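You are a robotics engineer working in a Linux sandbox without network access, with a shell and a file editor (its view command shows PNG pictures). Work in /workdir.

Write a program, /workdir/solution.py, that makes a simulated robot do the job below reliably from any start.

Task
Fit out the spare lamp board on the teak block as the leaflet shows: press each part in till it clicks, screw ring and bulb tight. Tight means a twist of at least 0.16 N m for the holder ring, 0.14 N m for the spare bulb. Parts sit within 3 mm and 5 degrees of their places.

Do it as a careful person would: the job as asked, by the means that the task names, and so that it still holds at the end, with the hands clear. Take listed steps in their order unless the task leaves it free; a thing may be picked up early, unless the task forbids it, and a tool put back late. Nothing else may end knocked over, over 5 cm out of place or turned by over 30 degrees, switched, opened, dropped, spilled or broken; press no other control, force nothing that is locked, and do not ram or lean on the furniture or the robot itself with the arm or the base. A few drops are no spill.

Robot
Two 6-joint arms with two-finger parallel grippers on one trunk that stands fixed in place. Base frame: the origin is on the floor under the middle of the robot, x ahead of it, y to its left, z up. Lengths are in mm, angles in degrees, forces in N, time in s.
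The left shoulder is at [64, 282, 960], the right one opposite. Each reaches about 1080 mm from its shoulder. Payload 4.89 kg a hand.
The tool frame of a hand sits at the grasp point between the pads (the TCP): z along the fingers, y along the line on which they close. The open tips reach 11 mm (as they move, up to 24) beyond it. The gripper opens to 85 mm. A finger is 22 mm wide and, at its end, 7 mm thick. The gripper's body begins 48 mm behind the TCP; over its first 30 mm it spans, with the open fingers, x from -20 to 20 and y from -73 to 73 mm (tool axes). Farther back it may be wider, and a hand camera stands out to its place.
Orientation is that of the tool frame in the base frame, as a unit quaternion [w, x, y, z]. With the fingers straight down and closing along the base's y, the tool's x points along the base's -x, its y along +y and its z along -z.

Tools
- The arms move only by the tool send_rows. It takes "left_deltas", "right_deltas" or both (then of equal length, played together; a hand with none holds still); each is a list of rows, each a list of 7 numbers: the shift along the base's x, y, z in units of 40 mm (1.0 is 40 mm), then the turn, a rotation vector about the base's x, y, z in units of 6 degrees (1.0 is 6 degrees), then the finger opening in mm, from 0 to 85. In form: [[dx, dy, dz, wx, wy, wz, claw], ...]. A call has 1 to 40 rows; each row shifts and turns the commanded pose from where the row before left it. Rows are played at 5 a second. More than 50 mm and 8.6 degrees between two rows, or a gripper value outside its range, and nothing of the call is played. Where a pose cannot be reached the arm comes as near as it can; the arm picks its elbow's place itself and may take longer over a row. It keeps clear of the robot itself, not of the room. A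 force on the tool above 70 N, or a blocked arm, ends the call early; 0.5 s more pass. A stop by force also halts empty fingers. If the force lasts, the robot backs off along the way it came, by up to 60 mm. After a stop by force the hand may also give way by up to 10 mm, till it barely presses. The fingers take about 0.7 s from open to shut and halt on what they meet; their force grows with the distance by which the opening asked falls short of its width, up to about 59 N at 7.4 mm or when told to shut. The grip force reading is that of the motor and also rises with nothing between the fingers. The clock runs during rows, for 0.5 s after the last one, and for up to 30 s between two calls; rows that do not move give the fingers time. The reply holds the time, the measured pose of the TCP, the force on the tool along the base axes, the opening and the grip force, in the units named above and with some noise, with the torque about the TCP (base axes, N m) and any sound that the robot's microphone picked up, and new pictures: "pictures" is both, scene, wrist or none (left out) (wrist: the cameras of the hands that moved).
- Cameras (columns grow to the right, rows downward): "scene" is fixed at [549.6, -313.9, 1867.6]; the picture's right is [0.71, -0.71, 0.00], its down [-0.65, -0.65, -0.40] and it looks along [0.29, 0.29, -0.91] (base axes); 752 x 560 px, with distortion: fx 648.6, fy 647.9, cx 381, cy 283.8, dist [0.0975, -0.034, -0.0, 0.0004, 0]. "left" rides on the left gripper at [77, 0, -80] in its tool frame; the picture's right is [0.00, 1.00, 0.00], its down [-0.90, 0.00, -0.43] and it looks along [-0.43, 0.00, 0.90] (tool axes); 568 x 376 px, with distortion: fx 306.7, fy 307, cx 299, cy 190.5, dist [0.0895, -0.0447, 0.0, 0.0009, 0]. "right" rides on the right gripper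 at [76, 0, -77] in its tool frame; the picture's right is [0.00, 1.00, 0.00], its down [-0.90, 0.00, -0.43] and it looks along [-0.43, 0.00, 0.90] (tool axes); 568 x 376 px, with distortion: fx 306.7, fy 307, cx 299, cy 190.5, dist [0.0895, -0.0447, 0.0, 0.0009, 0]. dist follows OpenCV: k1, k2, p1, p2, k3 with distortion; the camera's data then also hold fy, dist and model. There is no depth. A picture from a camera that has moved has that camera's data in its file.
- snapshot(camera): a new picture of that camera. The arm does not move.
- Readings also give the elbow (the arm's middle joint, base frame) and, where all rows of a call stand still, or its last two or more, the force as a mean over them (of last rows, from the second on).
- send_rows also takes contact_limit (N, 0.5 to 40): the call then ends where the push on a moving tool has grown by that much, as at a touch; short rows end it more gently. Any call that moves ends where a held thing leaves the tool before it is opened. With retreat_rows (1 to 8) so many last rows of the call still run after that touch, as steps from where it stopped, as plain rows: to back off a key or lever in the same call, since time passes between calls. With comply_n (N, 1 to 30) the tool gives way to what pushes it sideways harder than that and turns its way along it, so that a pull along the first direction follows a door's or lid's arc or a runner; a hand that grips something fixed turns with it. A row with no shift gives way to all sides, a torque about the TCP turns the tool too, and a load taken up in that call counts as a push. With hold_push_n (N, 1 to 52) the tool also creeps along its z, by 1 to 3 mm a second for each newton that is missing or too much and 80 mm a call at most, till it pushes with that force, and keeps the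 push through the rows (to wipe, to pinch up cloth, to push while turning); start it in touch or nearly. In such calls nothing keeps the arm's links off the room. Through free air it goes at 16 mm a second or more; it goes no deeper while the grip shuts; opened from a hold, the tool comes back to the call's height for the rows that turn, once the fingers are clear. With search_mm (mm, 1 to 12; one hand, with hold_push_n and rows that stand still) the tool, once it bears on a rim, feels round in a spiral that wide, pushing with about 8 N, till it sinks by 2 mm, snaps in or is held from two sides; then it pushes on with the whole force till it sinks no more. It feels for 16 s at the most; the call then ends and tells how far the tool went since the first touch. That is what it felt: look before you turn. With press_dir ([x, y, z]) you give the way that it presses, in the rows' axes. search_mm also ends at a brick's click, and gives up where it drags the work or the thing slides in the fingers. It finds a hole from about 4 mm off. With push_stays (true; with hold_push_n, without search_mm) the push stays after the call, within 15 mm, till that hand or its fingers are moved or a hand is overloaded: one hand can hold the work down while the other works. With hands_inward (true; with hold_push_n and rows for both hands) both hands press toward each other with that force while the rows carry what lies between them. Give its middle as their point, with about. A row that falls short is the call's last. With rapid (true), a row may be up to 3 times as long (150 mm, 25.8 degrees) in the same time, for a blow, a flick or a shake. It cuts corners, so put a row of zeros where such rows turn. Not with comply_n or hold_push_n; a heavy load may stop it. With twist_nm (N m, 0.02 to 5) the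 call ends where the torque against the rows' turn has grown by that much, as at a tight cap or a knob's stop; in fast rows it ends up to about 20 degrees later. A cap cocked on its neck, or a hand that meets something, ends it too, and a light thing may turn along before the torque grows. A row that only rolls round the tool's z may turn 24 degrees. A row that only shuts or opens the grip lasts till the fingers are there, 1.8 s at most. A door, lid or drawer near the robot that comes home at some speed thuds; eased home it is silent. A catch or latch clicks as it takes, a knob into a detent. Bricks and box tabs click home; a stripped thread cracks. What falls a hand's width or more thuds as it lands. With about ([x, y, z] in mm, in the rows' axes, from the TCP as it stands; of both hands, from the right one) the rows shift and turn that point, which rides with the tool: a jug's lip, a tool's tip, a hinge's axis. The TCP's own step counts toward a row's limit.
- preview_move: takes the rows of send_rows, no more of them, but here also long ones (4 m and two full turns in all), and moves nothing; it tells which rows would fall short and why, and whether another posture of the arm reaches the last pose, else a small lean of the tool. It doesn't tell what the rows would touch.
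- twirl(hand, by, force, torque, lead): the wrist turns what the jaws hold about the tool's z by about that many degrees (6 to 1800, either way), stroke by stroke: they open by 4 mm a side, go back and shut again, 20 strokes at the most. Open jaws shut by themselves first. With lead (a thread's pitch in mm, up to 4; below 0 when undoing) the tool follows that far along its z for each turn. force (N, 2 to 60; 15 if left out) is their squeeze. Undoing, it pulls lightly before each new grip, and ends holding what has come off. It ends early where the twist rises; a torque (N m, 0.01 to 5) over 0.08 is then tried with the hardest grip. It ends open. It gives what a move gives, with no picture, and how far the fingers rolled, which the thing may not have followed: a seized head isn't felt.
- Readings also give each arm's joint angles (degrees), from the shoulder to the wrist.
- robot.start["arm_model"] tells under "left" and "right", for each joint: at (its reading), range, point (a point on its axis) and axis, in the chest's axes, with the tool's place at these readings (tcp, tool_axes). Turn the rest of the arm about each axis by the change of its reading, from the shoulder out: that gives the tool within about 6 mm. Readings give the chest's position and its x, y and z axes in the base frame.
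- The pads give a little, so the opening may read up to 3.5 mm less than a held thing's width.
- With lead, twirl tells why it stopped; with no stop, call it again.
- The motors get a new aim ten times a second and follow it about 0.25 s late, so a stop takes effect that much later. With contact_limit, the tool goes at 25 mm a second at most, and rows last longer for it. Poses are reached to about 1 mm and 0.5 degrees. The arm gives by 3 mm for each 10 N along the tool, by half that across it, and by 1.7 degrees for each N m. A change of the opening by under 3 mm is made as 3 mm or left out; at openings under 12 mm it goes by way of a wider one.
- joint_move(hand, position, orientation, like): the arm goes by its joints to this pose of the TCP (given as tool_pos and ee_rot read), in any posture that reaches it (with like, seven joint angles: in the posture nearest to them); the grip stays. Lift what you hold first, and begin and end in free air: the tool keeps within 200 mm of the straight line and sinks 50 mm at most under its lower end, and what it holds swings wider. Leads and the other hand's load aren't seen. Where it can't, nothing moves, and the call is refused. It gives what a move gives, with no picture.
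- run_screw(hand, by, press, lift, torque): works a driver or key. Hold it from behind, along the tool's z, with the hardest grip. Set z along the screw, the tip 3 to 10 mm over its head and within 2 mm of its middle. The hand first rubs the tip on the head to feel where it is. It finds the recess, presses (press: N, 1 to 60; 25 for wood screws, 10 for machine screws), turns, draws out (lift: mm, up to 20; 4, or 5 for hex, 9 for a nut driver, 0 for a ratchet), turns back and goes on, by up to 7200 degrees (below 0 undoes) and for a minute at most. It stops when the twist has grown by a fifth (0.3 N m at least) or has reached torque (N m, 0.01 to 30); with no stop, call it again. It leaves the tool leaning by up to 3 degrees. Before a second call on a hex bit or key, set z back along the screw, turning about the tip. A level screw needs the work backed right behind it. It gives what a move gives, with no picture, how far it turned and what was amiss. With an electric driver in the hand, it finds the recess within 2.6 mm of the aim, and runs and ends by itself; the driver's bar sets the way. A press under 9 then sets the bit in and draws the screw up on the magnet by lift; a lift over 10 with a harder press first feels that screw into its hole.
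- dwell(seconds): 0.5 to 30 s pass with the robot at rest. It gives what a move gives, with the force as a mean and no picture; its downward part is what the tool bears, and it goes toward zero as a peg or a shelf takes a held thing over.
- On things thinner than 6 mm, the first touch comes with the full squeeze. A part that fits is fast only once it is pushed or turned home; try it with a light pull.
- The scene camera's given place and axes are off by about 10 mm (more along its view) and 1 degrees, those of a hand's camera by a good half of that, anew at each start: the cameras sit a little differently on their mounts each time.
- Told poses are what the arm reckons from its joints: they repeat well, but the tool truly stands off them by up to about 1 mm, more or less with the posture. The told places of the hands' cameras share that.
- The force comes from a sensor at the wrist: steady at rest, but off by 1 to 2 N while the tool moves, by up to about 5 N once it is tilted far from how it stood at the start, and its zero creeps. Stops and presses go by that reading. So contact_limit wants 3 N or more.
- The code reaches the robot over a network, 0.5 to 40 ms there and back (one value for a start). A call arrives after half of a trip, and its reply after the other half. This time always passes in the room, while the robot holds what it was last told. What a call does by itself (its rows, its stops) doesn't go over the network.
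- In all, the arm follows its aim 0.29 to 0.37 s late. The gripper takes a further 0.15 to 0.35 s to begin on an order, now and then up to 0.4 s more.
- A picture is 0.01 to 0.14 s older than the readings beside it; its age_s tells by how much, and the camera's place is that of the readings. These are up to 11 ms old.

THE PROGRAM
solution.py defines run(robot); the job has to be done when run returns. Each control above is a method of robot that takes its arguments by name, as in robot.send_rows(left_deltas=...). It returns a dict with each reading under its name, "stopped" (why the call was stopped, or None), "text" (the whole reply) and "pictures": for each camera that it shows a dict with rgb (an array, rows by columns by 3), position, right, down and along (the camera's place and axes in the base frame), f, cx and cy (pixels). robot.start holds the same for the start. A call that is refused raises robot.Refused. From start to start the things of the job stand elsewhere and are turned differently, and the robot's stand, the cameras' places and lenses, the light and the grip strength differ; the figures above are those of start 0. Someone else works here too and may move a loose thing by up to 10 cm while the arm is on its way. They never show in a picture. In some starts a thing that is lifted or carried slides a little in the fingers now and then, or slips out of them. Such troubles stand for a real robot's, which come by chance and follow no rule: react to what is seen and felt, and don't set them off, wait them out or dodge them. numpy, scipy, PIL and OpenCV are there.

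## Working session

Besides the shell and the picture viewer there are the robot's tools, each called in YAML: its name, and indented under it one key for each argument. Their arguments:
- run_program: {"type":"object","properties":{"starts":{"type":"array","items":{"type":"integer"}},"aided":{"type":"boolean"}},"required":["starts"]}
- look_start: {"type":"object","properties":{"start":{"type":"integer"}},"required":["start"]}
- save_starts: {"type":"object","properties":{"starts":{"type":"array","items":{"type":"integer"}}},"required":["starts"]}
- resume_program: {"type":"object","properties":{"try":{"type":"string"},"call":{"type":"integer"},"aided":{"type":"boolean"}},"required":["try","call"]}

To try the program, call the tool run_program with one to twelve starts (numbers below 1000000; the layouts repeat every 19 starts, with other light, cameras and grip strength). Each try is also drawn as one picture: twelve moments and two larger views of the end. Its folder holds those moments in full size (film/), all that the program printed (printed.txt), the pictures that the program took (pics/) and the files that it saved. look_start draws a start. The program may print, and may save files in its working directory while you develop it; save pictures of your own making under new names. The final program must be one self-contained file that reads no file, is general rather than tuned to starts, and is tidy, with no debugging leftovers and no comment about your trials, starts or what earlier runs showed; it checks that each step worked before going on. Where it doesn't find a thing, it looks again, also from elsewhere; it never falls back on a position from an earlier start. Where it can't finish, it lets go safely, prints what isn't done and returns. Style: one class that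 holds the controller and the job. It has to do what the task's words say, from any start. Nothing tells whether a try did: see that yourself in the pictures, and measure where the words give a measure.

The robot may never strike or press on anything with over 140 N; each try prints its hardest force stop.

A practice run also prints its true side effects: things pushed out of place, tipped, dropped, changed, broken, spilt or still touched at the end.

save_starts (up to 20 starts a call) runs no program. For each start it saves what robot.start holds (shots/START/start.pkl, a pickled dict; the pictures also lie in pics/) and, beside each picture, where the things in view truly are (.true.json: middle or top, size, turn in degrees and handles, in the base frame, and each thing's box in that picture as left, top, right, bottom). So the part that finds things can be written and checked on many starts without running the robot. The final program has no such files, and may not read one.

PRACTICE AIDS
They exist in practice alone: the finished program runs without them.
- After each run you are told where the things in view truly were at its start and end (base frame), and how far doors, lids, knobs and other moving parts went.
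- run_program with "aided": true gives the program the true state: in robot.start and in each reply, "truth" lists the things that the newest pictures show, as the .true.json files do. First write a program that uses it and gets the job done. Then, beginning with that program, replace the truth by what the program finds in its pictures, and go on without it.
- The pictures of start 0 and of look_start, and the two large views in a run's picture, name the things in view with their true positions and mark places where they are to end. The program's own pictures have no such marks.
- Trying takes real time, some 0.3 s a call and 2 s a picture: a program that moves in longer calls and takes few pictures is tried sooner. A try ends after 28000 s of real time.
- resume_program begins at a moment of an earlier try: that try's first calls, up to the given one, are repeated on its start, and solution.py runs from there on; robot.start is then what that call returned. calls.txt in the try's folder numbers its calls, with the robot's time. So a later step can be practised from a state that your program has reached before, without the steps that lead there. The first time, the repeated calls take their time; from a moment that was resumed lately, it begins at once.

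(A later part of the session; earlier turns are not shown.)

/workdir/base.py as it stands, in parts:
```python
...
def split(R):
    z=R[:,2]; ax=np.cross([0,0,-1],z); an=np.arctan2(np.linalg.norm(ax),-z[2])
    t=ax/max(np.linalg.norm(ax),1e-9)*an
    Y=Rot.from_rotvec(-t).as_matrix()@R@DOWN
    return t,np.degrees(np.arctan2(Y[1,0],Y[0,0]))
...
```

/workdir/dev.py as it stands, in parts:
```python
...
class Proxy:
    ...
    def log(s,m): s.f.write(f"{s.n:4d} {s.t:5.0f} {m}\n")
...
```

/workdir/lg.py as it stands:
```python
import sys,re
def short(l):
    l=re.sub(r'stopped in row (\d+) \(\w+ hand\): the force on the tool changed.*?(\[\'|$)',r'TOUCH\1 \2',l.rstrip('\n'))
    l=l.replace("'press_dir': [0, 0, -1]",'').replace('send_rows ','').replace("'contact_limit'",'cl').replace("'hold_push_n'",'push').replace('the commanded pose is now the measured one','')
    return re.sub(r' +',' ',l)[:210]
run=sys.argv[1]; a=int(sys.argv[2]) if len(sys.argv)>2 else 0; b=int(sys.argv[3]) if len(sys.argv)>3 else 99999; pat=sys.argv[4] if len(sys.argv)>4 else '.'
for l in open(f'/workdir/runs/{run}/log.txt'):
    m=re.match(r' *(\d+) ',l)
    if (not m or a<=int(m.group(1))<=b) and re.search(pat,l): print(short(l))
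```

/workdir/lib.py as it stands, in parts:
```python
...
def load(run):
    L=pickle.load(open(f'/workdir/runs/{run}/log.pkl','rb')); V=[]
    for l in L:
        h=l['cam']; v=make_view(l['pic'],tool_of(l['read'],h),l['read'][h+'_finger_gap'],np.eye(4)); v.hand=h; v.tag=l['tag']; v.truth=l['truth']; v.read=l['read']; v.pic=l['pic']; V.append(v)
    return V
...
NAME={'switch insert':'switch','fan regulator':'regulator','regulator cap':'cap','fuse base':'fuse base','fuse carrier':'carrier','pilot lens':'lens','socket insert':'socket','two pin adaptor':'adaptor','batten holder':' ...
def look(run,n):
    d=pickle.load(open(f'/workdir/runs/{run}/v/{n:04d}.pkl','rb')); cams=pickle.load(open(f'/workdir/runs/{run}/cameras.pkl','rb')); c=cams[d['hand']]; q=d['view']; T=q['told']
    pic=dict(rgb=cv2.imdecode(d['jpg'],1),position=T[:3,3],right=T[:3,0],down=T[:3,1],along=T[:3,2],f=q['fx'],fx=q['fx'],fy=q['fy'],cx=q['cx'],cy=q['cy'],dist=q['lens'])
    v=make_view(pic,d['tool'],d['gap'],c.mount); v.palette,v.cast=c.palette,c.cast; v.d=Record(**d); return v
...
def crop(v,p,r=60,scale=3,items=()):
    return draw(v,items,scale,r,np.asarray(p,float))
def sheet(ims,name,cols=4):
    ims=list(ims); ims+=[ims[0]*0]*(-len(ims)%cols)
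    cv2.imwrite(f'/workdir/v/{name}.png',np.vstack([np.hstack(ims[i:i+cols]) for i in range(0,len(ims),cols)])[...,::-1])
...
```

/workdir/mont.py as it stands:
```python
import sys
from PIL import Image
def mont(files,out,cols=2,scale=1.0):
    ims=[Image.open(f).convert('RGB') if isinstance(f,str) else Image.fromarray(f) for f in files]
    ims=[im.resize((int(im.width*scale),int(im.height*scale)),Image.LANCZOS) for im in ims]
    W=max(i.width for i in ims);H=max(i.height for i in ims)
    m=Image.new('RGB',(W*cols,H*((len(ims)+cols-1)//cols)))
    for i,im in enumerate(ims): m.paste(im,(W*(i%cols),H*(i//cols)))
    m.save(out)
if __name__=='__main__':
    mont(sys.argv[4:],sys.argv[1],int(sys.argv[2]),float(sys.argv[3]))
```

View /workdir/v/a.png

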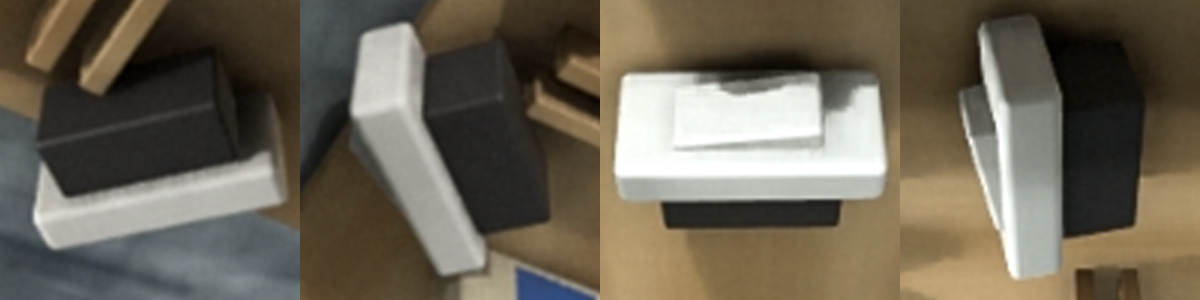

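```bash
cd /workdir && cat > tw.py <<'EOF'
import sys,glob,pickle,re,os
import numpy as np
for d in sorted(sum([glob.glob(f'/workdir/runs/{a}*') for a in sys.argv[1:]],[])):
    L=open(d+'/log.txt').read(); out=[]
    for kind,name in (('ring','holder ring'),('bulb','spare bulb')):
        rel=[]
        for m in re.finditer(rf' *(\d+) +\d+ +locate {kind}',L):
            n=int(m[1]); T={}
            for k in (n-2,n):
                if os.path.exists(f'{d}/v/{k:04d}.pkl'): T.update({t['name']:t for t in pickle.load(open(f'{d}/v/{k:04d}.pkl','rb'))['truth']})
            if name in T and 'batten holder' in T and np.hypot(*np.subtract(T[name]['centre'],T['batten holder']['centre'])[:2])<4:
                rel.append((T[name]['yaw']-T['batten holder']['yaw'],T['batten holder']['yaw'],T[name]['centre'][2],T.get('teak switch block',{}).get('yaw',0)))
        if len(rel)>1:
            a,b=rel[0],rel[-1]; w=lambda x:(x+180)%360-180
            out.append(f"{kind}: past {w(a[0]-b[0]):.0f} holder {w(a[1]-b[1]):.0f} block {w(a[3]-b[3]):.0f} z {a[2]:.0f}>{b[2]:.0f}")
    print(d.split('/')[-1],out)
EOF
python tw.py 014; for s in 1 2 7 9 13; do python lg.py 014_start$s 0 9999 'torque grew|0.52|stroke True' | sed 's/stopped in //; s/(.* hand): the torque grew by the amount asked;//; s/\[[0-9., -]*\] F/F/' | cut -c1-110; done
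```

```text
014_start1 ['ring: past 0 holder 10 block 0 z 819>813', 'bulb: past -2 holder 5 block 0 z 869>858']
014_start13 ['ring: past 0 holder 3 block 0 z 819>813', 'bulb: past -2 holder 4 block 0 z 869>858']
014_start17 ['ring: past 0 holder 4 block 0 z 819>813', 'bulb: past -1 holder 4 block 0 z 869>858']
014_start2 ['ring: past 0 holder 11 block 0 z 819>813', 'bulb: past 0 holder 2 block 0 z 869>858']
014_start7 ['ring: past 1 holder 9 block 0 z 819>813', 'bulb: past 0 holder 5 block 0 z 869>858']
014_start9 ['ring: past 0 holder 12 block 0 z 819>813', 'bulb: past -1 holder 6 block 0 z 869>858']
 42 68 survey cpu32 tables [758.8, 760.2] block [805.1 -90.9 778.2 -0. -0. 86. ] sock0.79 cap0.77 swit0.66 swi
 70 163 locate switch right [ 836.1 -197.2 799.7] up[-0.04, -0.0, 1.0] score 0.52 moved 6.8 2deg rocker 8 err[
 96 235 load d[ 0.3 -0. 0.2] r[-0. -0.3 0. ] scores [0.52, 0.26, 0.08, 0.24, 0.45, 0.29] err[-0.5 0.3 -0.6] -1
 115 271 block True found 0.52 d[ 1. -1.3 1.1] r[-0.03, -0.02, -0.06] err[ 0.5 -0.8 1.5] 0 0
 135 326 load d[ 0.4 -0. 0.4] r[ 0. -0.3 -0. ] scores [0.52, 0.26, 0.08, 0.3, 0.46, 0.3] err[-1. 0.3 -0.3] -1 
 166 396 block True found 0.52 d[ 1.6 -0.9 1.2] r[0.0, -0.02, -0.07] err[ 0.9 -0.9 1.2] 0 0
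 168 398 block True found 0.52 d[0. 0. 0.4] r[-0.01, -0.01, 0.03] err[ 1. -0.9 1.6] 0 0
 293 643 locate lens left [739.4 149.9 785.1] up[-0.02, 0.01, 1.0] score 0.52 moved 1.3 1deg err[-0.6 -0.1 1.1
 429 932 block True found 0.52 d[-0.2 0.1 -0.1] r[0.0, 0.0, 0.02] err[-0.5 0.6 0.1] 0 -0
 504 1101 {push: 12, 'twist_nm': 0.26} F[0.7, -1.2, 1.3] M-0.19 g45.5 row 35  
 505 1103 {push: 12, 'twist_nm': 0.52} F[0.4, 0.2, 1.3] M-0.14 g45.5 row 5  
 507 1106 stroke True -140>113 of 280
 516 1124 locate adaptor right [ 701.2 -404. 783.5] up[0.0, 1.0, 0.0] score 0.52 moved 0.3 0deg err[ 0.2 -1. 1
 571 1244 locate adaptor right [ 690.3 -386. 782.4] up[0.36, -0.93, -0.03] score 0.52 moved 10.8 7deg err[ 0.3
 613 1337 block True found 0.52 d[-0. -0.1 -0.1] r[0.0, 0.01, 0.05] err[ 1. -1.2 1.8] 0 0
 654 1433 {push: 12, 'twist_nm': 0.26} F[0.0, -0.2, 1.6] M-0.13 g53.9 row 35  
 655 1434 {push: 12, 'twist_nm': 0.52} F[0.8, 0.5, 0.0] M-0.18 g53.9 row 3  
 657 1437 stroke True -140>103 of 280
 72 171 load d[-2.2 -0. 0.4] r[-0. 12. -0.] scores [0.64, 0.23, 0.29, 0.32, 0.46, 0.52] err[-1.4 0.6 -0.3] -14
 136 305 load d[-0.3 -0. -0.1] r[-0. 0.2 0. ] scores [0.52, 0.12, 0.08, 0.07, 0.25, 0.26] err[ 0.9 -1. 0.7] 0 
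 302 666 load d[-0.4 0. 0. ] r[0. 0.5 0. ] scores [0.52, 0.09, 0.09, 0.04, 0.06, 0.16] err[ 0.6 -0.5 -0.3] 0 0
 420 921 block True found 0.52 d[-0.3 -1. -0.4] r[-0.0, 0.01, 0.2] err[ 1. -1. -0.] 0 0
 458 999 block True found 0.52 d[ 0.7 -0.2 -0.2] r[0.01, 0.01, 0.05] err[ 0.6 -1.3 0.1] 0 0
 484 1059 load d[-0.2 0. -0.1] r[-0. -0. -0.] scores [0.52, 0.0, 0.02, 0.0, 0.21, 0.37] err[ 0.3 -1.3 1.2] 1 0
 570 1263 {push: 12, 'twist_nm': 0.26} F[0.5, -1.0, 1.3] M-0.23 g46.7 row 35  
 571 1265 {push: 12, 'twist_nm': 0.52} F[-1.9, -1.5, 13.0] M0.13 g46.7 
 573 1268 stroke True -140>114 of 280
 621 1367 block True found 0.52 d[-0.6 0.5 -0.5] r[-0.01, 0.02, 0.33] err[-0.5 -0.1 1.2] 0 0
 682 1531 {push: 12, 'twist_nm': 0.26} F[1.2, 0.8, 1.8] M-0.23 g53.7 row 35  
 683 1532 {push: 12, 'twist_nm': 0.52} F[0.2, 0.4, 2.2] M-0.2 g53.7 row 4  
 685 1535 stroke True -140>102 of 280
 690 1544 locate bulb right [755.2 54.7 860.2] up[-0.02, 0.04, 1.0] score 0.52 moved 10.6 3deg err[-0.8 0.7 2.
 64 148 locate switch left [680. 569.8 775.8] up[-0.01, 0.01, 1.0] score 0.52 moved 0.9 1deg rocker 5 err[ 0. 
 234 498 block True found 0.52 d[-0.5 0.5 -0.1] r[0.0, 0.01, -0.0] err[ 0. -0.3 -0.2] 0 -0
 246 517 block True found 0.52 d[ 0.6 -0.2 -0.1] r[-0.02, 0.01, -0.08] err[ 0.4 -0.8 -0.3] 0 -0
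 503 1082 {push: 12, 'twist_nm': 0.26} F[-0.7, -0.5, 0.6] M-0.19 g46.7 row 34  
 504 1084 {push: 12, 'twist_nm': 0.52} F[-3.6, 1.2, 11.4] M0.14 g46.7 
 506 1087 stroke True -140>112 of 280
 568 1214 block True found 0.52 d[0. 0.4 0.1] r[-0.0, 0.02, -0.04] err[-0.8 -0.1 1.2] 0 -0
 597 1304 {push: 12, 'twist_nm': 0.26} F[0.4, -0.7, -0.1] M-0.15 g53.9 row 36  
 598 1305 {push: 12, 'twist_nm': 0.52} F[1.3, -0.2, -0.4] M-0.19 g53.9 row 3  
 600 1308 stroke True -140>106 of 280
 42 68 survey cpu34 tables [758.8, 760.1] block [ 694.1 -19. 778.1 0. 0. -160.4] sock0.73 bulb0.65 swit0.62 fu
 89 203 block True found 0.52 d[ 0.2 -0.6 0.3] r[0.01, -0.01, 0.16] err[ 0.7 -0.7 0.1] 0 -0
 91 205 block True found 0.52 d[-0.1 0.1 0.2] r[0.01, -0.01, 0.05] err[ 0.6 -0.6 0.3] 0 -0
 98 217 locate switch left [741. 38. 797.] up[-0.05, 0.0, 1.0] score 0.52 moved 9.1 2deg rocker 3 err[ 1. -1. 
 176 371 block True found 0.52 d[ 0. -0.6 0.3] r[0.01, -0.01, 0.15] err[ 0.5 -0.3 -0. ] 0 0
 531 1026 locate cap left [708.9 407.9 776.5] up[-0.02, 0.01, 1.0] score 0.52 moved 0.3 2deg err[ 0.9 -0.1 -0.
 615 1199 {push: 12, 'twist_nm': 0.26} F[2.0, -0.2, 1.1] M-0.17 g46.2 row 34  
 616 1202 {push: 12, 'twist_nm': 0.52} F[-1.9, 1.2, 11.7] M0.09 g46.2 
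 618 1204 stroke True -140>113 of 280
 727 1447 {push: 12, 'twist_nm': 0.26} F[0.2, -0.6, 0.4] M-0.11 g53.7 row 36  
 728 1448 {push: 12, 'twist_nm': 0.52} F[0.1, -0.3, 0.3] M-0.14 g53.7 row 3  
 730 1450 stroke True -140>107 of 280
 42 70 survey cpu27 tables [758.3, 759.2] block [793.3 -18.2 777.2 0. 0. -17.5] sock0.85 cap0.72 swit0.69 swit
 373 774 block True found 0.52 d[-0.2 -0.1 0. ] r[0.0, -0.01, 0.04] err[ 1. 0.2 -0.1] 0 -0
 453 926 block True found 0.52 d[-0.2 -0.1 0.1] r[0.02, 0.02, -0.08] err[0.5 0.1 0.1] 0 0
 512 1073 {push: 12, 'twist_nm': 0.26} F[1.8, -0.1, 1.1] M-0.21 g46.4 row 35  
 513 1075 {push: 12, 'twist_nm': 0.52} F[0.4, -0.4, 1.5] M-0.14 g46.4 row 4  
 515 1077 stroke True -140>104 of 280
 606 1275 {push: 12, 'twist_nm': 0.26} F[2.0, 1.2, 1.0] M-0.11 g53.5 row 36  
 607 1276 {push: 12, 'twist_nm': 0.52} F[1.5, 0.6, 0.7] M-0.24 g53.5 row 3  
 609 1278 stroke True -140>104 of 280
```

```bash
cd /workdir && python lg.py 014_start1 396 440 'plan|pick|TROUBLE|locate|load|stop |DONE|sink|sits' | cut -c1-170;python lg.py 014_start2 471 512 'plan|pick|TROUBLE|locate|load|stop |DONE|sink|sits' | cut -c1-170; grep -h -B4 -A1 "heard: pop" runs/014_start*/log.txt | cut -c1-150 | tail -14; python - <<'EOF'
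import re,glob
R={}
for d in sorted(glob.glob('/workdir/runs/014*')):
    short=z0=None;F=[]
    for l in open(d+'/log.txt'):
        m=re.search(r"'contact_limit': 4\} \[[^,]*,[^,]*, ([\d.]+)\]",l)
        if m: z0=float(m[1]); short=None;F=[]
        m=re.search(r"feel short ([\d.]+)",l)
        if m and z0 and short is None: short=float(m[1])
        m=re.search(r"'hold_push_n': (\d+), 'press_dir': \[0, 0, -1\]\} \[[^,]*,[^,]*, ([\d.]+)\]",l)
        if m: F=[int(m[1]),float(m[2])]
        m=re.search(r"DONE (\w+)",l)
        if m and F: R.setdefault(m[1],[]).append(f"{F[0]}N {short-5:.1f}>{short-5-z0+F[1]:.1f}"); F=[]
for k,v in R.items(): print(k,v)
EOF
```

```text
 397 860 DONE carrier 143s cpu 79
 401 871 locate cap left [801.6 304.2 776.4] up[0.0, -0.01, -1.0] score 0.72 moved 0.2 178deg err[-0.4 0.2 -0.6] 179 0 WRONG
 401 871 plan left t60hi w24.6 open38.6 cost 18.6 stops 117 cpu3.4
 408 887 pick gap 24.8 hover-correction [-0.3 -0. 0.2 -0.1 0.3 0. ]
 408 887 stop hop [740. 250. 780.4] up[-1.0, -0.0, 0.0] t30lo
 410 893 load d[0.2 0. 0.1] r[-0. -0.1 -0. ] scores [0.55, 0.02, 0.03, 0.02, 0.3, 0.09] err[-0.5 -0.9 1. ] -0 0
 418 907 locate cap left [744.4 248.9 780.1] up[-1.0, 0.0, 0.03] score 0.62 moved 4.2 177deg err[-0.6 -0.1 0.1] 2 0
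 418 907 plan left t29lo w24.6 open38.6 cost 5.8 stops 117 cpu3.4
 425 923 pick gap 24.5 hover-correction [ 0.3 0.1 -0. 0.1 -0.7 0. ]
 425 923 stop SEAT [844.5 -65.9 820.2] up[0.0, -0.0, 1.0] t60hi depth 6.3
 427 930 load d[0.1 0. 0. ] r[0. 0.2 0. ] scores [0.73, 0.12, 0.12, 0.12, 0.47, 0.28] err[-0.5 0.3 -0.6] -2 0
 429 932 load d[0. 0. 0.1] r[0. 0.3 0. ] scores [0.75, 0.14, 0.15, 0.14, 0.44, 0.32] err[-1. 0.5 -0. ] -2 0
 432 935 sink True calls 1 at [ 0.4 -0.1 0.1] least 2.8
 438 947 locate cap left [844.2 -65.6 817.5] up[0.01, 0.03, 1.0] score 0.61 moved 2.5 1deg err[-0.8 0.4 -0.5] 2 0
 438 947 sits True [ 0.3 0.1 0.5 1.5 -0.8 -1.8]
 471 1025 DONE carrier 67s cpu 98
 475 1037 locate cap left [644.4 475.7 772.2] up[0.39, 0.05, -0.92] score 0.51 moved 0.7 175deg err[ 0.4 -1.3 -0.8] 136 0 WRONG
 475 1037 plan left t47hi w24.6 open38.6 cost 15.5 stops 117 cpu2.7
 482 1056 pick gap 24.3 hover-correction [ 0. -0.3 -0.1 2.2 -0.3 0. ]
 482 1056 stop hop [690. 250. 780.4] up[1.0, 0.0, 0.0] t20lo
 484 1059 load d[-0.2 0. -0.1] r[-0. -0. -0.] scores [0.52, 0.0, 0.02, 0.0, 0.21, 0.37] err[ 0.3 -1.3 1.2] 1 0
 492 1073 locate cap left [692.8 249.7 780. ] up[1.0, -0.01, 0.04] score 0.61 moved 3.3 177deg err[ 0.8 -1.3 0. ] 1 0
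 492 1073 plan left t28lo w24.6 open38.6 cost 5.6 stops 117 cpu2.6
 499 1091 pick gap 24.3 hover-correction [ 0.3 0. -0.2 0.7 -1.4 0. ]
 499 1091 stop SEAT [795.6 -14. 820.1] up[-0.0, 0.0, 1.0] t60hi depth 6.3
 501 1096 load d[-0.4 0. -0.3] r[ 0. -0.1 0. ] scores [0.69, 0.04, 0.14, 0.08, 0.36, 0.35] err[ 0.4 -0.6 -0.7] -2 0
 503 1098 load d[-0.5 0.1 -0.3] r[ 0. -0.1 0. ] scores [0.73, 0.09, 0.12, 0.1, 0.37, 0.34] err[ 0.8 -0.9 -1.5] -2 0
 506 1101 sink True calls 1 at [-0.6 -0.2 0.5] least 2.8
 512 1114 locate cap left [795.2 -14. 817.4] up[0.01, -0.01, 1.0] score 0.58 moved 2.5 1deg err[ 1.2 0. -0.6] 1 0
 512 1114 sits True [-0.3 -0.1 0.5 0.3 1. 2.7]
 411   849     block True found 0.46 d[ 0.3  0.  -0.1] r[-0.01, -0.0, -0.04] err[ 1.7  0.2 -0.2] 0 -0
 418   857     lined up in 7 off [-0.2 -0.1 -8.9]
 419   858       send_rows {'contact_limit': 5} [745.2, 36.8, 843.6] F[-1.1, 0.0, 1.0] M-0.08 g52.0 stopped in row 2 (left hand): the force on the too
 419   858     feel short 6.4 off [-0.8 -0.6  6.3]
 420   861       send_rows {'contact_limit': 12} [745.3, 37.0, 838.4] F[-0.6, 0.8, 0.8] M-0.03 g52.0 stopped in row 9 (left hand): the force on the to
 420   861     feel short 7.1 off [0.1 0.2 7.1]
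--
 458   999     block True found 0.52 d[ 0.7 -0.2 -0.2] r[0.01, 0.01, 0.05] err[ 0.6 -1.3  0.1] 0 0
 458   999     lined up in 0 off [-0.1 -0.2 -9.1]
 459  1001       send_rows {'contact_limit': 5} [674.5, -4.9, 839.3] F[-1.0, -0.4, 0.0] M0.09 g52.1 stopped in row 3 (left hand): the force on the too
 459  1001     feel short 5.4 off [-1.5 -0.1  5.2]
 460  1003       send_rows {'contact_limit': 12} [674.3, -5.2, 834.7] F[-0.9, -0.9, 1.0] M0.0 g52.1 stopped in row 8 (left hand): the force on the too
 460  1003     feel short 6.6 off [-0.2 -0.3  6.6]
switch ['34N 0.3>-0.6', '25N 0.4>-1.1', '34N 1.5>0.4', '25N 0.8>-0.5', '34N 1.6>0.0', '34N 0.0>-1.1', '34N 1.8>0.4', '25N 1.5>0.1', '34N 1.5>0.3', '34N 0.8>-0.7', '25N 1.1>-0.4', '25N 1.5>0.5', '25N 1.8>0.4', '25N 1.4>0.1', '34N 1.4>0.5', '34N 1.6>0.3', '43N 1.4>0.2', '34N 1.5>0.0']
socket ['25N -0.3>-1.7', '34N -0.2>-1.5', '34N 1.0>-0.2', '25N 0.9>-0.3', '25N 1.1>-0.2', '25N 1.7>0.1']
regulator ['34N -0.8>-2.4', '25N -0.6>-2.0', '25N 0.3>-0.9', '34N 0.2>-1.2', '25N 0.5>-1.0', '25N 0.5>-1.0']
holder ['25N -0.2>-1.4', '25N -0.1>-1.4', '34N 0.1>-1.6', '34N 0.3>-1.3', '34N -0.2>-1.7', '25N 0.1>-1.6']
fuse ['25N 0.3>-0.9', '25N 0.8>-0.4', '25N 1.1>-0.1', '25N 0.6>-0.7', '25N 0.9>-0.4', '25N 0.8>-0.4']
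lens ['25N -0.9>-2.5', '16N 0.2>-1.3', '25N 0.9>-1.0', '16N 0.1>-1.5', '16N 0.7>-1.1', '25N 0.6>-1.2']
carrier ['25N 3.8>-1.1', '16N 3.8>0.3', '16N 4.4>-0.2', '16N 4.0>3.1', '16N 4.9>-0.3', '16N 4.1>-0.4']
cap ['34N 0.6>-0.9', '16N 0.1>-0.9', '16N 0.5>-0.9', '16N 0.4>-1.3', '16N 0.3>-1.2', '16N 0.3>-1.1']
adaptor ['34N 5.0>-1.8', '25N 4.0>-1.3', '25N 3.7>-1.5', '34N 8.3>-1.6', '34N 4.4>-1.9', '34N 5.3>-0.5']
```

```bash
cd /workdir && cat > t1.py <<'EOF'
from lib import *
ims=[]
for run,ns,c in (('014_start1',(399,401),(801.6,304.2,776.4)),('014_start1',(416,418),(744.4,248.9,780.1)),('014_start2',(473,475),(644.4,475.7,772.2)),('014_start2',(490,492),(692.8,249.7,780)),('014_start1',(436,438),(844.2,-65.6,817.5)),('014_start2',(510,512),(795.2,-14,817.4))):
  for n in ns: ims.append(crop(look(run,n),c,33,3))
sheet(ims,'a',6)
for s in range(19):
    seen={}
    for f in glob.glob(f'/workdir/shots/{s}/**/*.true.json',recursive=True):
        d=json.load(open(f)); d=d if isinstance(d,list) else d.get('things',d)
        for t in d:
            if t['name'] in NAME and 'switch' not in t['name'] and t['tilt']>3: seen[NAME[t['name']]]=int(t['tilt'])
    print(s,seen)
EOF
python t1.py
```

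```text
0 {'carrier': 90, 'adaptor': 90, 'holder': 20, 'bulb': 85}
1 {'regulator': 25, 'carrier': 180, 'lens': 93, 'adaptor': 90, 'ring': 16}
2 {'cap': 22, 'carrier': 90, 'lens': 93, 'adaptor': 90, 'bulb': 94}
3 {'lens': 73, 'socket': 21, 'adaptor': 90}
4 {'lens': 66, 'adaptor': 95}
5 {'carrier': 90, 'lens': 93, 'adaptor': 90}
6 {'regulator': 17, 'fuse base': 90, 'carrier': 90, 'lens': 93, 'adaptor': 90, 'ring': 14, 'bulb': 77}
7 {'regulator': 13, 'carrier': 74, 'lens': 93, 'adaptor': 90, 'bulb': 71}
8 {'carrier': 90, 'lens': 93, 'adaptor': 115, 'holder': 39}
9 {'carrier': 90, 'lens': 93, 'adaptor': 103, 'ring': 16, 'bulb': 77}
10 {'carrier': 44, 'lens': 93, 'socket': 17, 'adaptor': 116, 'holder': 39, 'bulb': 77}
11 {'carrier': 90, 'lens': 67, 'socket': 15, 'adaptor': 90, 'bulb': 92}
12 {'carrier': 58, 'lens': 93, 'socket': 18, 'adaptor': 90, 'holder': 24, 'bulb': 71}
13 {'carrier': 90, 'lens': 93, 'adaptor': 62, 'bulb': 77}
14 {'carrier': 90, 'lens': 93, 'socket': 19, 'adaptor': 90, 'bulb': 77}
15 {'regulator': 17, 'fuse base': 78, 'carrier': 90, 'lens': 93, 'adaptor': 95, 'bulb': 91}
16 {'lens': 93, 'adaptor': 102, 'bulb': 71}
17 {'carrier': 95, 'lens': 93, 'adaptor': 90, 'bulb': 85}
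18 {'carrier': 85, 'lens': 93, 'adaptor': 90}
```

View /workdir/v/a.png

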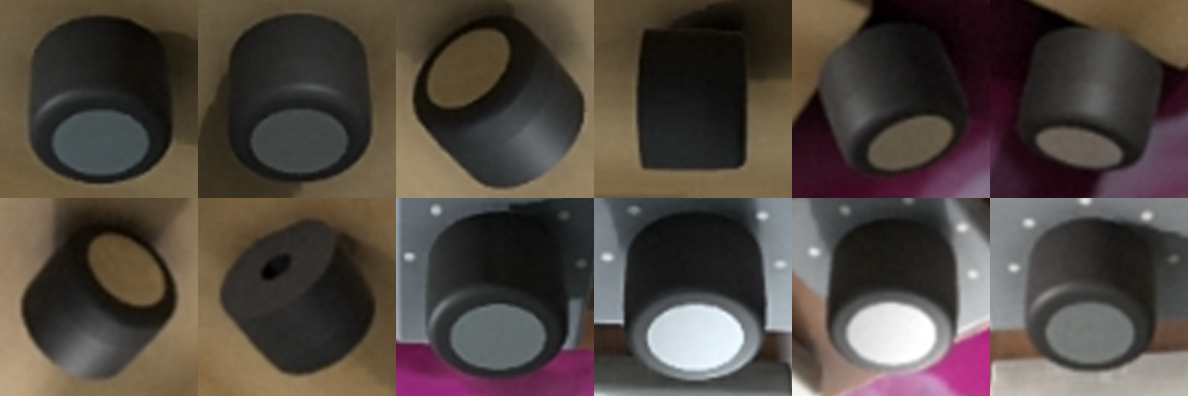

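```bash
cd /workdir && python lg.py 014_start9 402 436 | cut -c1-150; sed -n 75,182p src/c_shapes.py
```

```text
 402 785 locate fuse base left [659.8 321.9 783.3] up[-0.02, 0.0, 1.0] score 0.47 moved 1.7 1deg err[ 0.8 -0.1 0.3] 1 0
 402 785 plan left t1hi w28.0 open42.0 cost 0.2 stops 0 cpu0.2
 406 792 {cl: 6} [659.2, 321.2, 810.1] F[0.1, 0.6, 0.2] M-0.04 g42.2 
 409 796 pick gap 27.9 hover-correction [ 0.2 0.4 0.2 -0.2 -0.6 0.1]
 409 796 stop SEAT [756.8 -39.8 800.8] up[0.0, -0.0, 1.0] t0hi depth 12.0
 411 802 load d[-0.2 0. -0.3] r[ 0. -0.1 0. ] scores [0.43, 0.03, 0.05, 0.04, 0.06, 0.15] err[ 0. -0.1 1. ] -1 0
 411 802 block True found 0.40 d[ 0.4 0.5 -0.7] r[-0.0, 0.01, 0.11] err[0.6 0.2 0.5] 0 0
 413 804 load d[-0.1 0.1 -0.4] r[ 0. -0.1 0. ] scores [0.5, 0.05, 0.04, 0.09, 0.09, 0.17] err[-0.1 0.1 0.4] -1 0
 413 804 block True found 0.37 d[-0.1 0. -0.4] r[-0.01, 0.02, -0.04] err[0.5 0.3 0.1] 0 0
 421 812 lined up in 8 off [ -0.6 0.4 -16.3]
 422 813 {cl: 5} [757.4, -38.8, 838.1] F[1.1, 0.4, 0.4] M-0.02 g27.9 TOUCH3 
 422 813 feel short 12.3 off [ 0.2 0.3 12.3]
 423 815 {cl: 12} [757.3, -39.0, 838.1] F[0.6, -0.1, 0.3] M-0.02 g27.9 TOUCH6 
 423 815 feel short 18.3 off [-0.1 -0.2 18.3]
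 424 819 {push: 10, 'search_mm': 4, } [756.0, -39.6, 823.5] F[-0.5, 0.8, 1.5] M-0.01 g27.9 stopped in row 3 (left hand): it sank and bears again, or i
 425 820 {cl: 3} [756.0, -39.6, 823.5] F[0.5, 0.4, 1.1] M-0.03 g27.9 TOUCH3 
 425 820 feel short 6.0 off [0. 0. 6.]
 425 820 sink True calls 4 at [-1. -0.8 -2.3] least 8.5
 427 823 advance fuse base
 431 830 block True found 0.40 d[-0.2 0. -0.3] r[0.01, -0.01, -0.01] err[ 1.2 0.3 -0.2] 0 0
 431 830 locate fuse base left [757.7 -39.8 796.1] up[-0.03, 0.0, 1.0] score 0.59 moved 2.0 2deg err[ 1.7 0.2 -0.9] 2 0
 431 830 sits True [-0.6 0.7 0.7 0.3 1.9 -0.2]
 433 836 {cl: 4} [756.9, -39.3, 836.2] F[0.7, 0.5, 0.4] M-0.01 g0.0 TOUCH6 
 433 836 feel short 5.8 off [0.1 0. 5.8]
 434 838 {push: 16, } [757.4, -39.4, 835.9] F[-2.0, 2.8, 16.4] M-0.01 g0.0 
 435 840 {push: 25, } [757.0, -38.9, 835.0] F[-6.2, 4.2, 26.1] M-0.03 g0.0 ['heard: snap']

    def distance(points):
        radius = np.hypot(points[..., 0] - at[0], points[..., 1] - at[1])
        return np.max([normal[0] * radius + normal[1] * points[..., 2] - level for normal, level in faces], 0)
    return Record(distance=distance, edges=np.vstack(edges), skin=np.vstack(skin))


def rod(paint, radius, bottom, top, bevel=0.0, bore=0.0, at=(0, 0)):
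    """A cylinder or a tube."""
    arc = np.radians([0, 30, 60, 90] if bevel else [0])
    lower = [(radius - bevel + bevel * np.sin(a), bottom + bevel - bevel * np.cos(a)) for a in arc]
    upper = [(r, top + bottom - z) for r, z in lower[::-1]]
    return lathe(paint, [(bore, bottom), *lower, *upper, (bore, top)], at)


def arch(radius, bottom, top):
    """The profile of a dome."""
    arc = np.radians(np.arange(0, 90, 12))
    return [*zip(radius * np.cos(arc), bottom + (top - bottom) * np.sin(arc)), (0, top)]


def mark(paint, height, at, *size):
    """A round (radius) or oblong (width, length) patch or opening on a face that looks up."""
    middle = np.array([*at, height], float)
    if len(size) == 1:
        out = circle(max(6, int(np.pi * size[0])))
        rims = [(middle + size[0] * out, np.cross(Z, out))]
    else:
        corners = middle + np.array([[1, 1, 0], [-1, 1, 0], [-1, -1, 0], [1, -1, 0]]) * [*size, 0] / 2
        rims = [(spread(a, b), unit(b - a)) for a, b in zip(corners, np.roll(corners, -1, 0))]

    def covers(points, margin):
        offset = np.abs(points - middle)
        inside = norm(offset) < size[0] + margin if len(size) == 1 else \
            (offset[:, :2] < np.divide(size, 2) + margin).all(1)
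        return inside & (offset[:, 2] < 0.1)
    return Record(covers=covers, paint=PAINTS.index(paint), edges=np.vstack(
        [table_of(points, tangent, Z, Z, 0, 1, PAINTS.index(paint)) for points, tangent in rims]))


def distance_to(shape, points):
    """Signed distance of points, given in a shape's own axes, from its surface."""
    points = points + shape.middle
    return np.min([solid.distance(points) for solid in shape.solids], 0)


def make_shape(folds, solids, marks=()):
    """A thing made of solids, alike after 1/folds of a turn (0: round); its axes sit at half its height."""
    skin = np.vstack([solid.skin for solid in solids])
    middle = Z * skin[:, 2].max() / 2
    edges = np.vstack([piece.edges for piece in (*solids, *marks)])
    for patch in marks:
        skin[patch.covers(skin[:, :3], 1), 6] = PAINTS.index("any")
        skin[patch.covers(skin[:, :3], -1), 6] = patch.paint
    edges[:, :3] -= middle
    skin[:, :3] -= middle
    shape = Record(folds=folds, solids=solids, middle=middle, edges=edges, height=2 * middle[2])
    shape.skin = skin[distance_to(shape, skin[:, :3] + 0.3 * skin[:, 3:6]) > 0]
    shape.points = np.vstack([shape.skin[:, :3], edges[edges[:, 13] > 0, :3]])
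    shape.hull = shape.points[np.unique((shape.points @ sphere(300).T).argmax(0))]
    shape.radius = norm(shape.hull).max()
    return shape


def hidden(shape, points, eye):
    """Which points a shape hides from an eye, all in the shape's own axes."""
    ways = unit(eye - points)
    nearest = -dot(points, ways)
    chord = np.sqrt(np.maximum(shape.radius ** 2 - dot(points, points) + nearest ** 2, 0))
    near, far = np.maximum(nearest - chord, 0.7), np.minimum(nearest + chord, norm(eye - points))
    out = np.zeros(len(points), bool)
    check = np.flatnonzero(far > near)
    if len(check):
        steps = near[check, None] + (far - near)[check, None] * np.linspace(0, 1, 18) ** 1.6
        out[check] = distance_to(shape, points[check, None] + ways[check, None] * steps[..., None]).min(1) < -0.15
    return out


def outline(shape, eye):
    """The edge points that show from an eye, with their outward normals across the line of sight."""
    edges = shape.edges
    sight = unit(eye - edges[:, :3])
    one, other = dot(edges[:, 6:9], sight), dot(edges[:, 9:12], sight)
    border = one * other < 0
    shown = border | ((np.minimum(one, other) > 0.12) & (edges[:, 13] > 0))
    edges, sight, border = edges[shown], sight[shown], border[shown]
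    across = np.cross(edges[:, 3:6], sight)
    between = unit(edges[:, 6:9] + edges[:, 9:12])
    normals = unit(across) * np.where(border & (dot(across, between) < 0), -1, 1)[:, None]
    bulge = np.where(border[:, None], normals, between)
    points = edges[:, :3] + edges[:, 12:13] * bulge
    weights = norm(across) * np.where(border, 1, edges[:, 13])
    keep = (norm(across) > 0.25) & ~hidden(shape, points, eye)
    return Record(points=points[keep], normals=normals[keep], weights=weights[keep])


def facing_skin(shape, eye, count):
    """About so many skin rows that show from an eye, spread evenly over the picture."""
    skin = shape.skin
    facing = dot(skin[:, 3:6], unit(eye - skin[:, :3]))
    skin = skin[evenly(np.where(facing > 0.15, facing, 0) * (skin[:, 6] != PAINTS.index("any")), count)]
    return skin[~hidden(shape, skin[:, :3], eye)]


def evenly(weights, count):
    """Indices of so many rows, each taken about in step with its weight."""
    total = np.cumsum(weights)
    return np.searchsorted(total, (np.arange(count) + 0.5) / count * total[-1])
```

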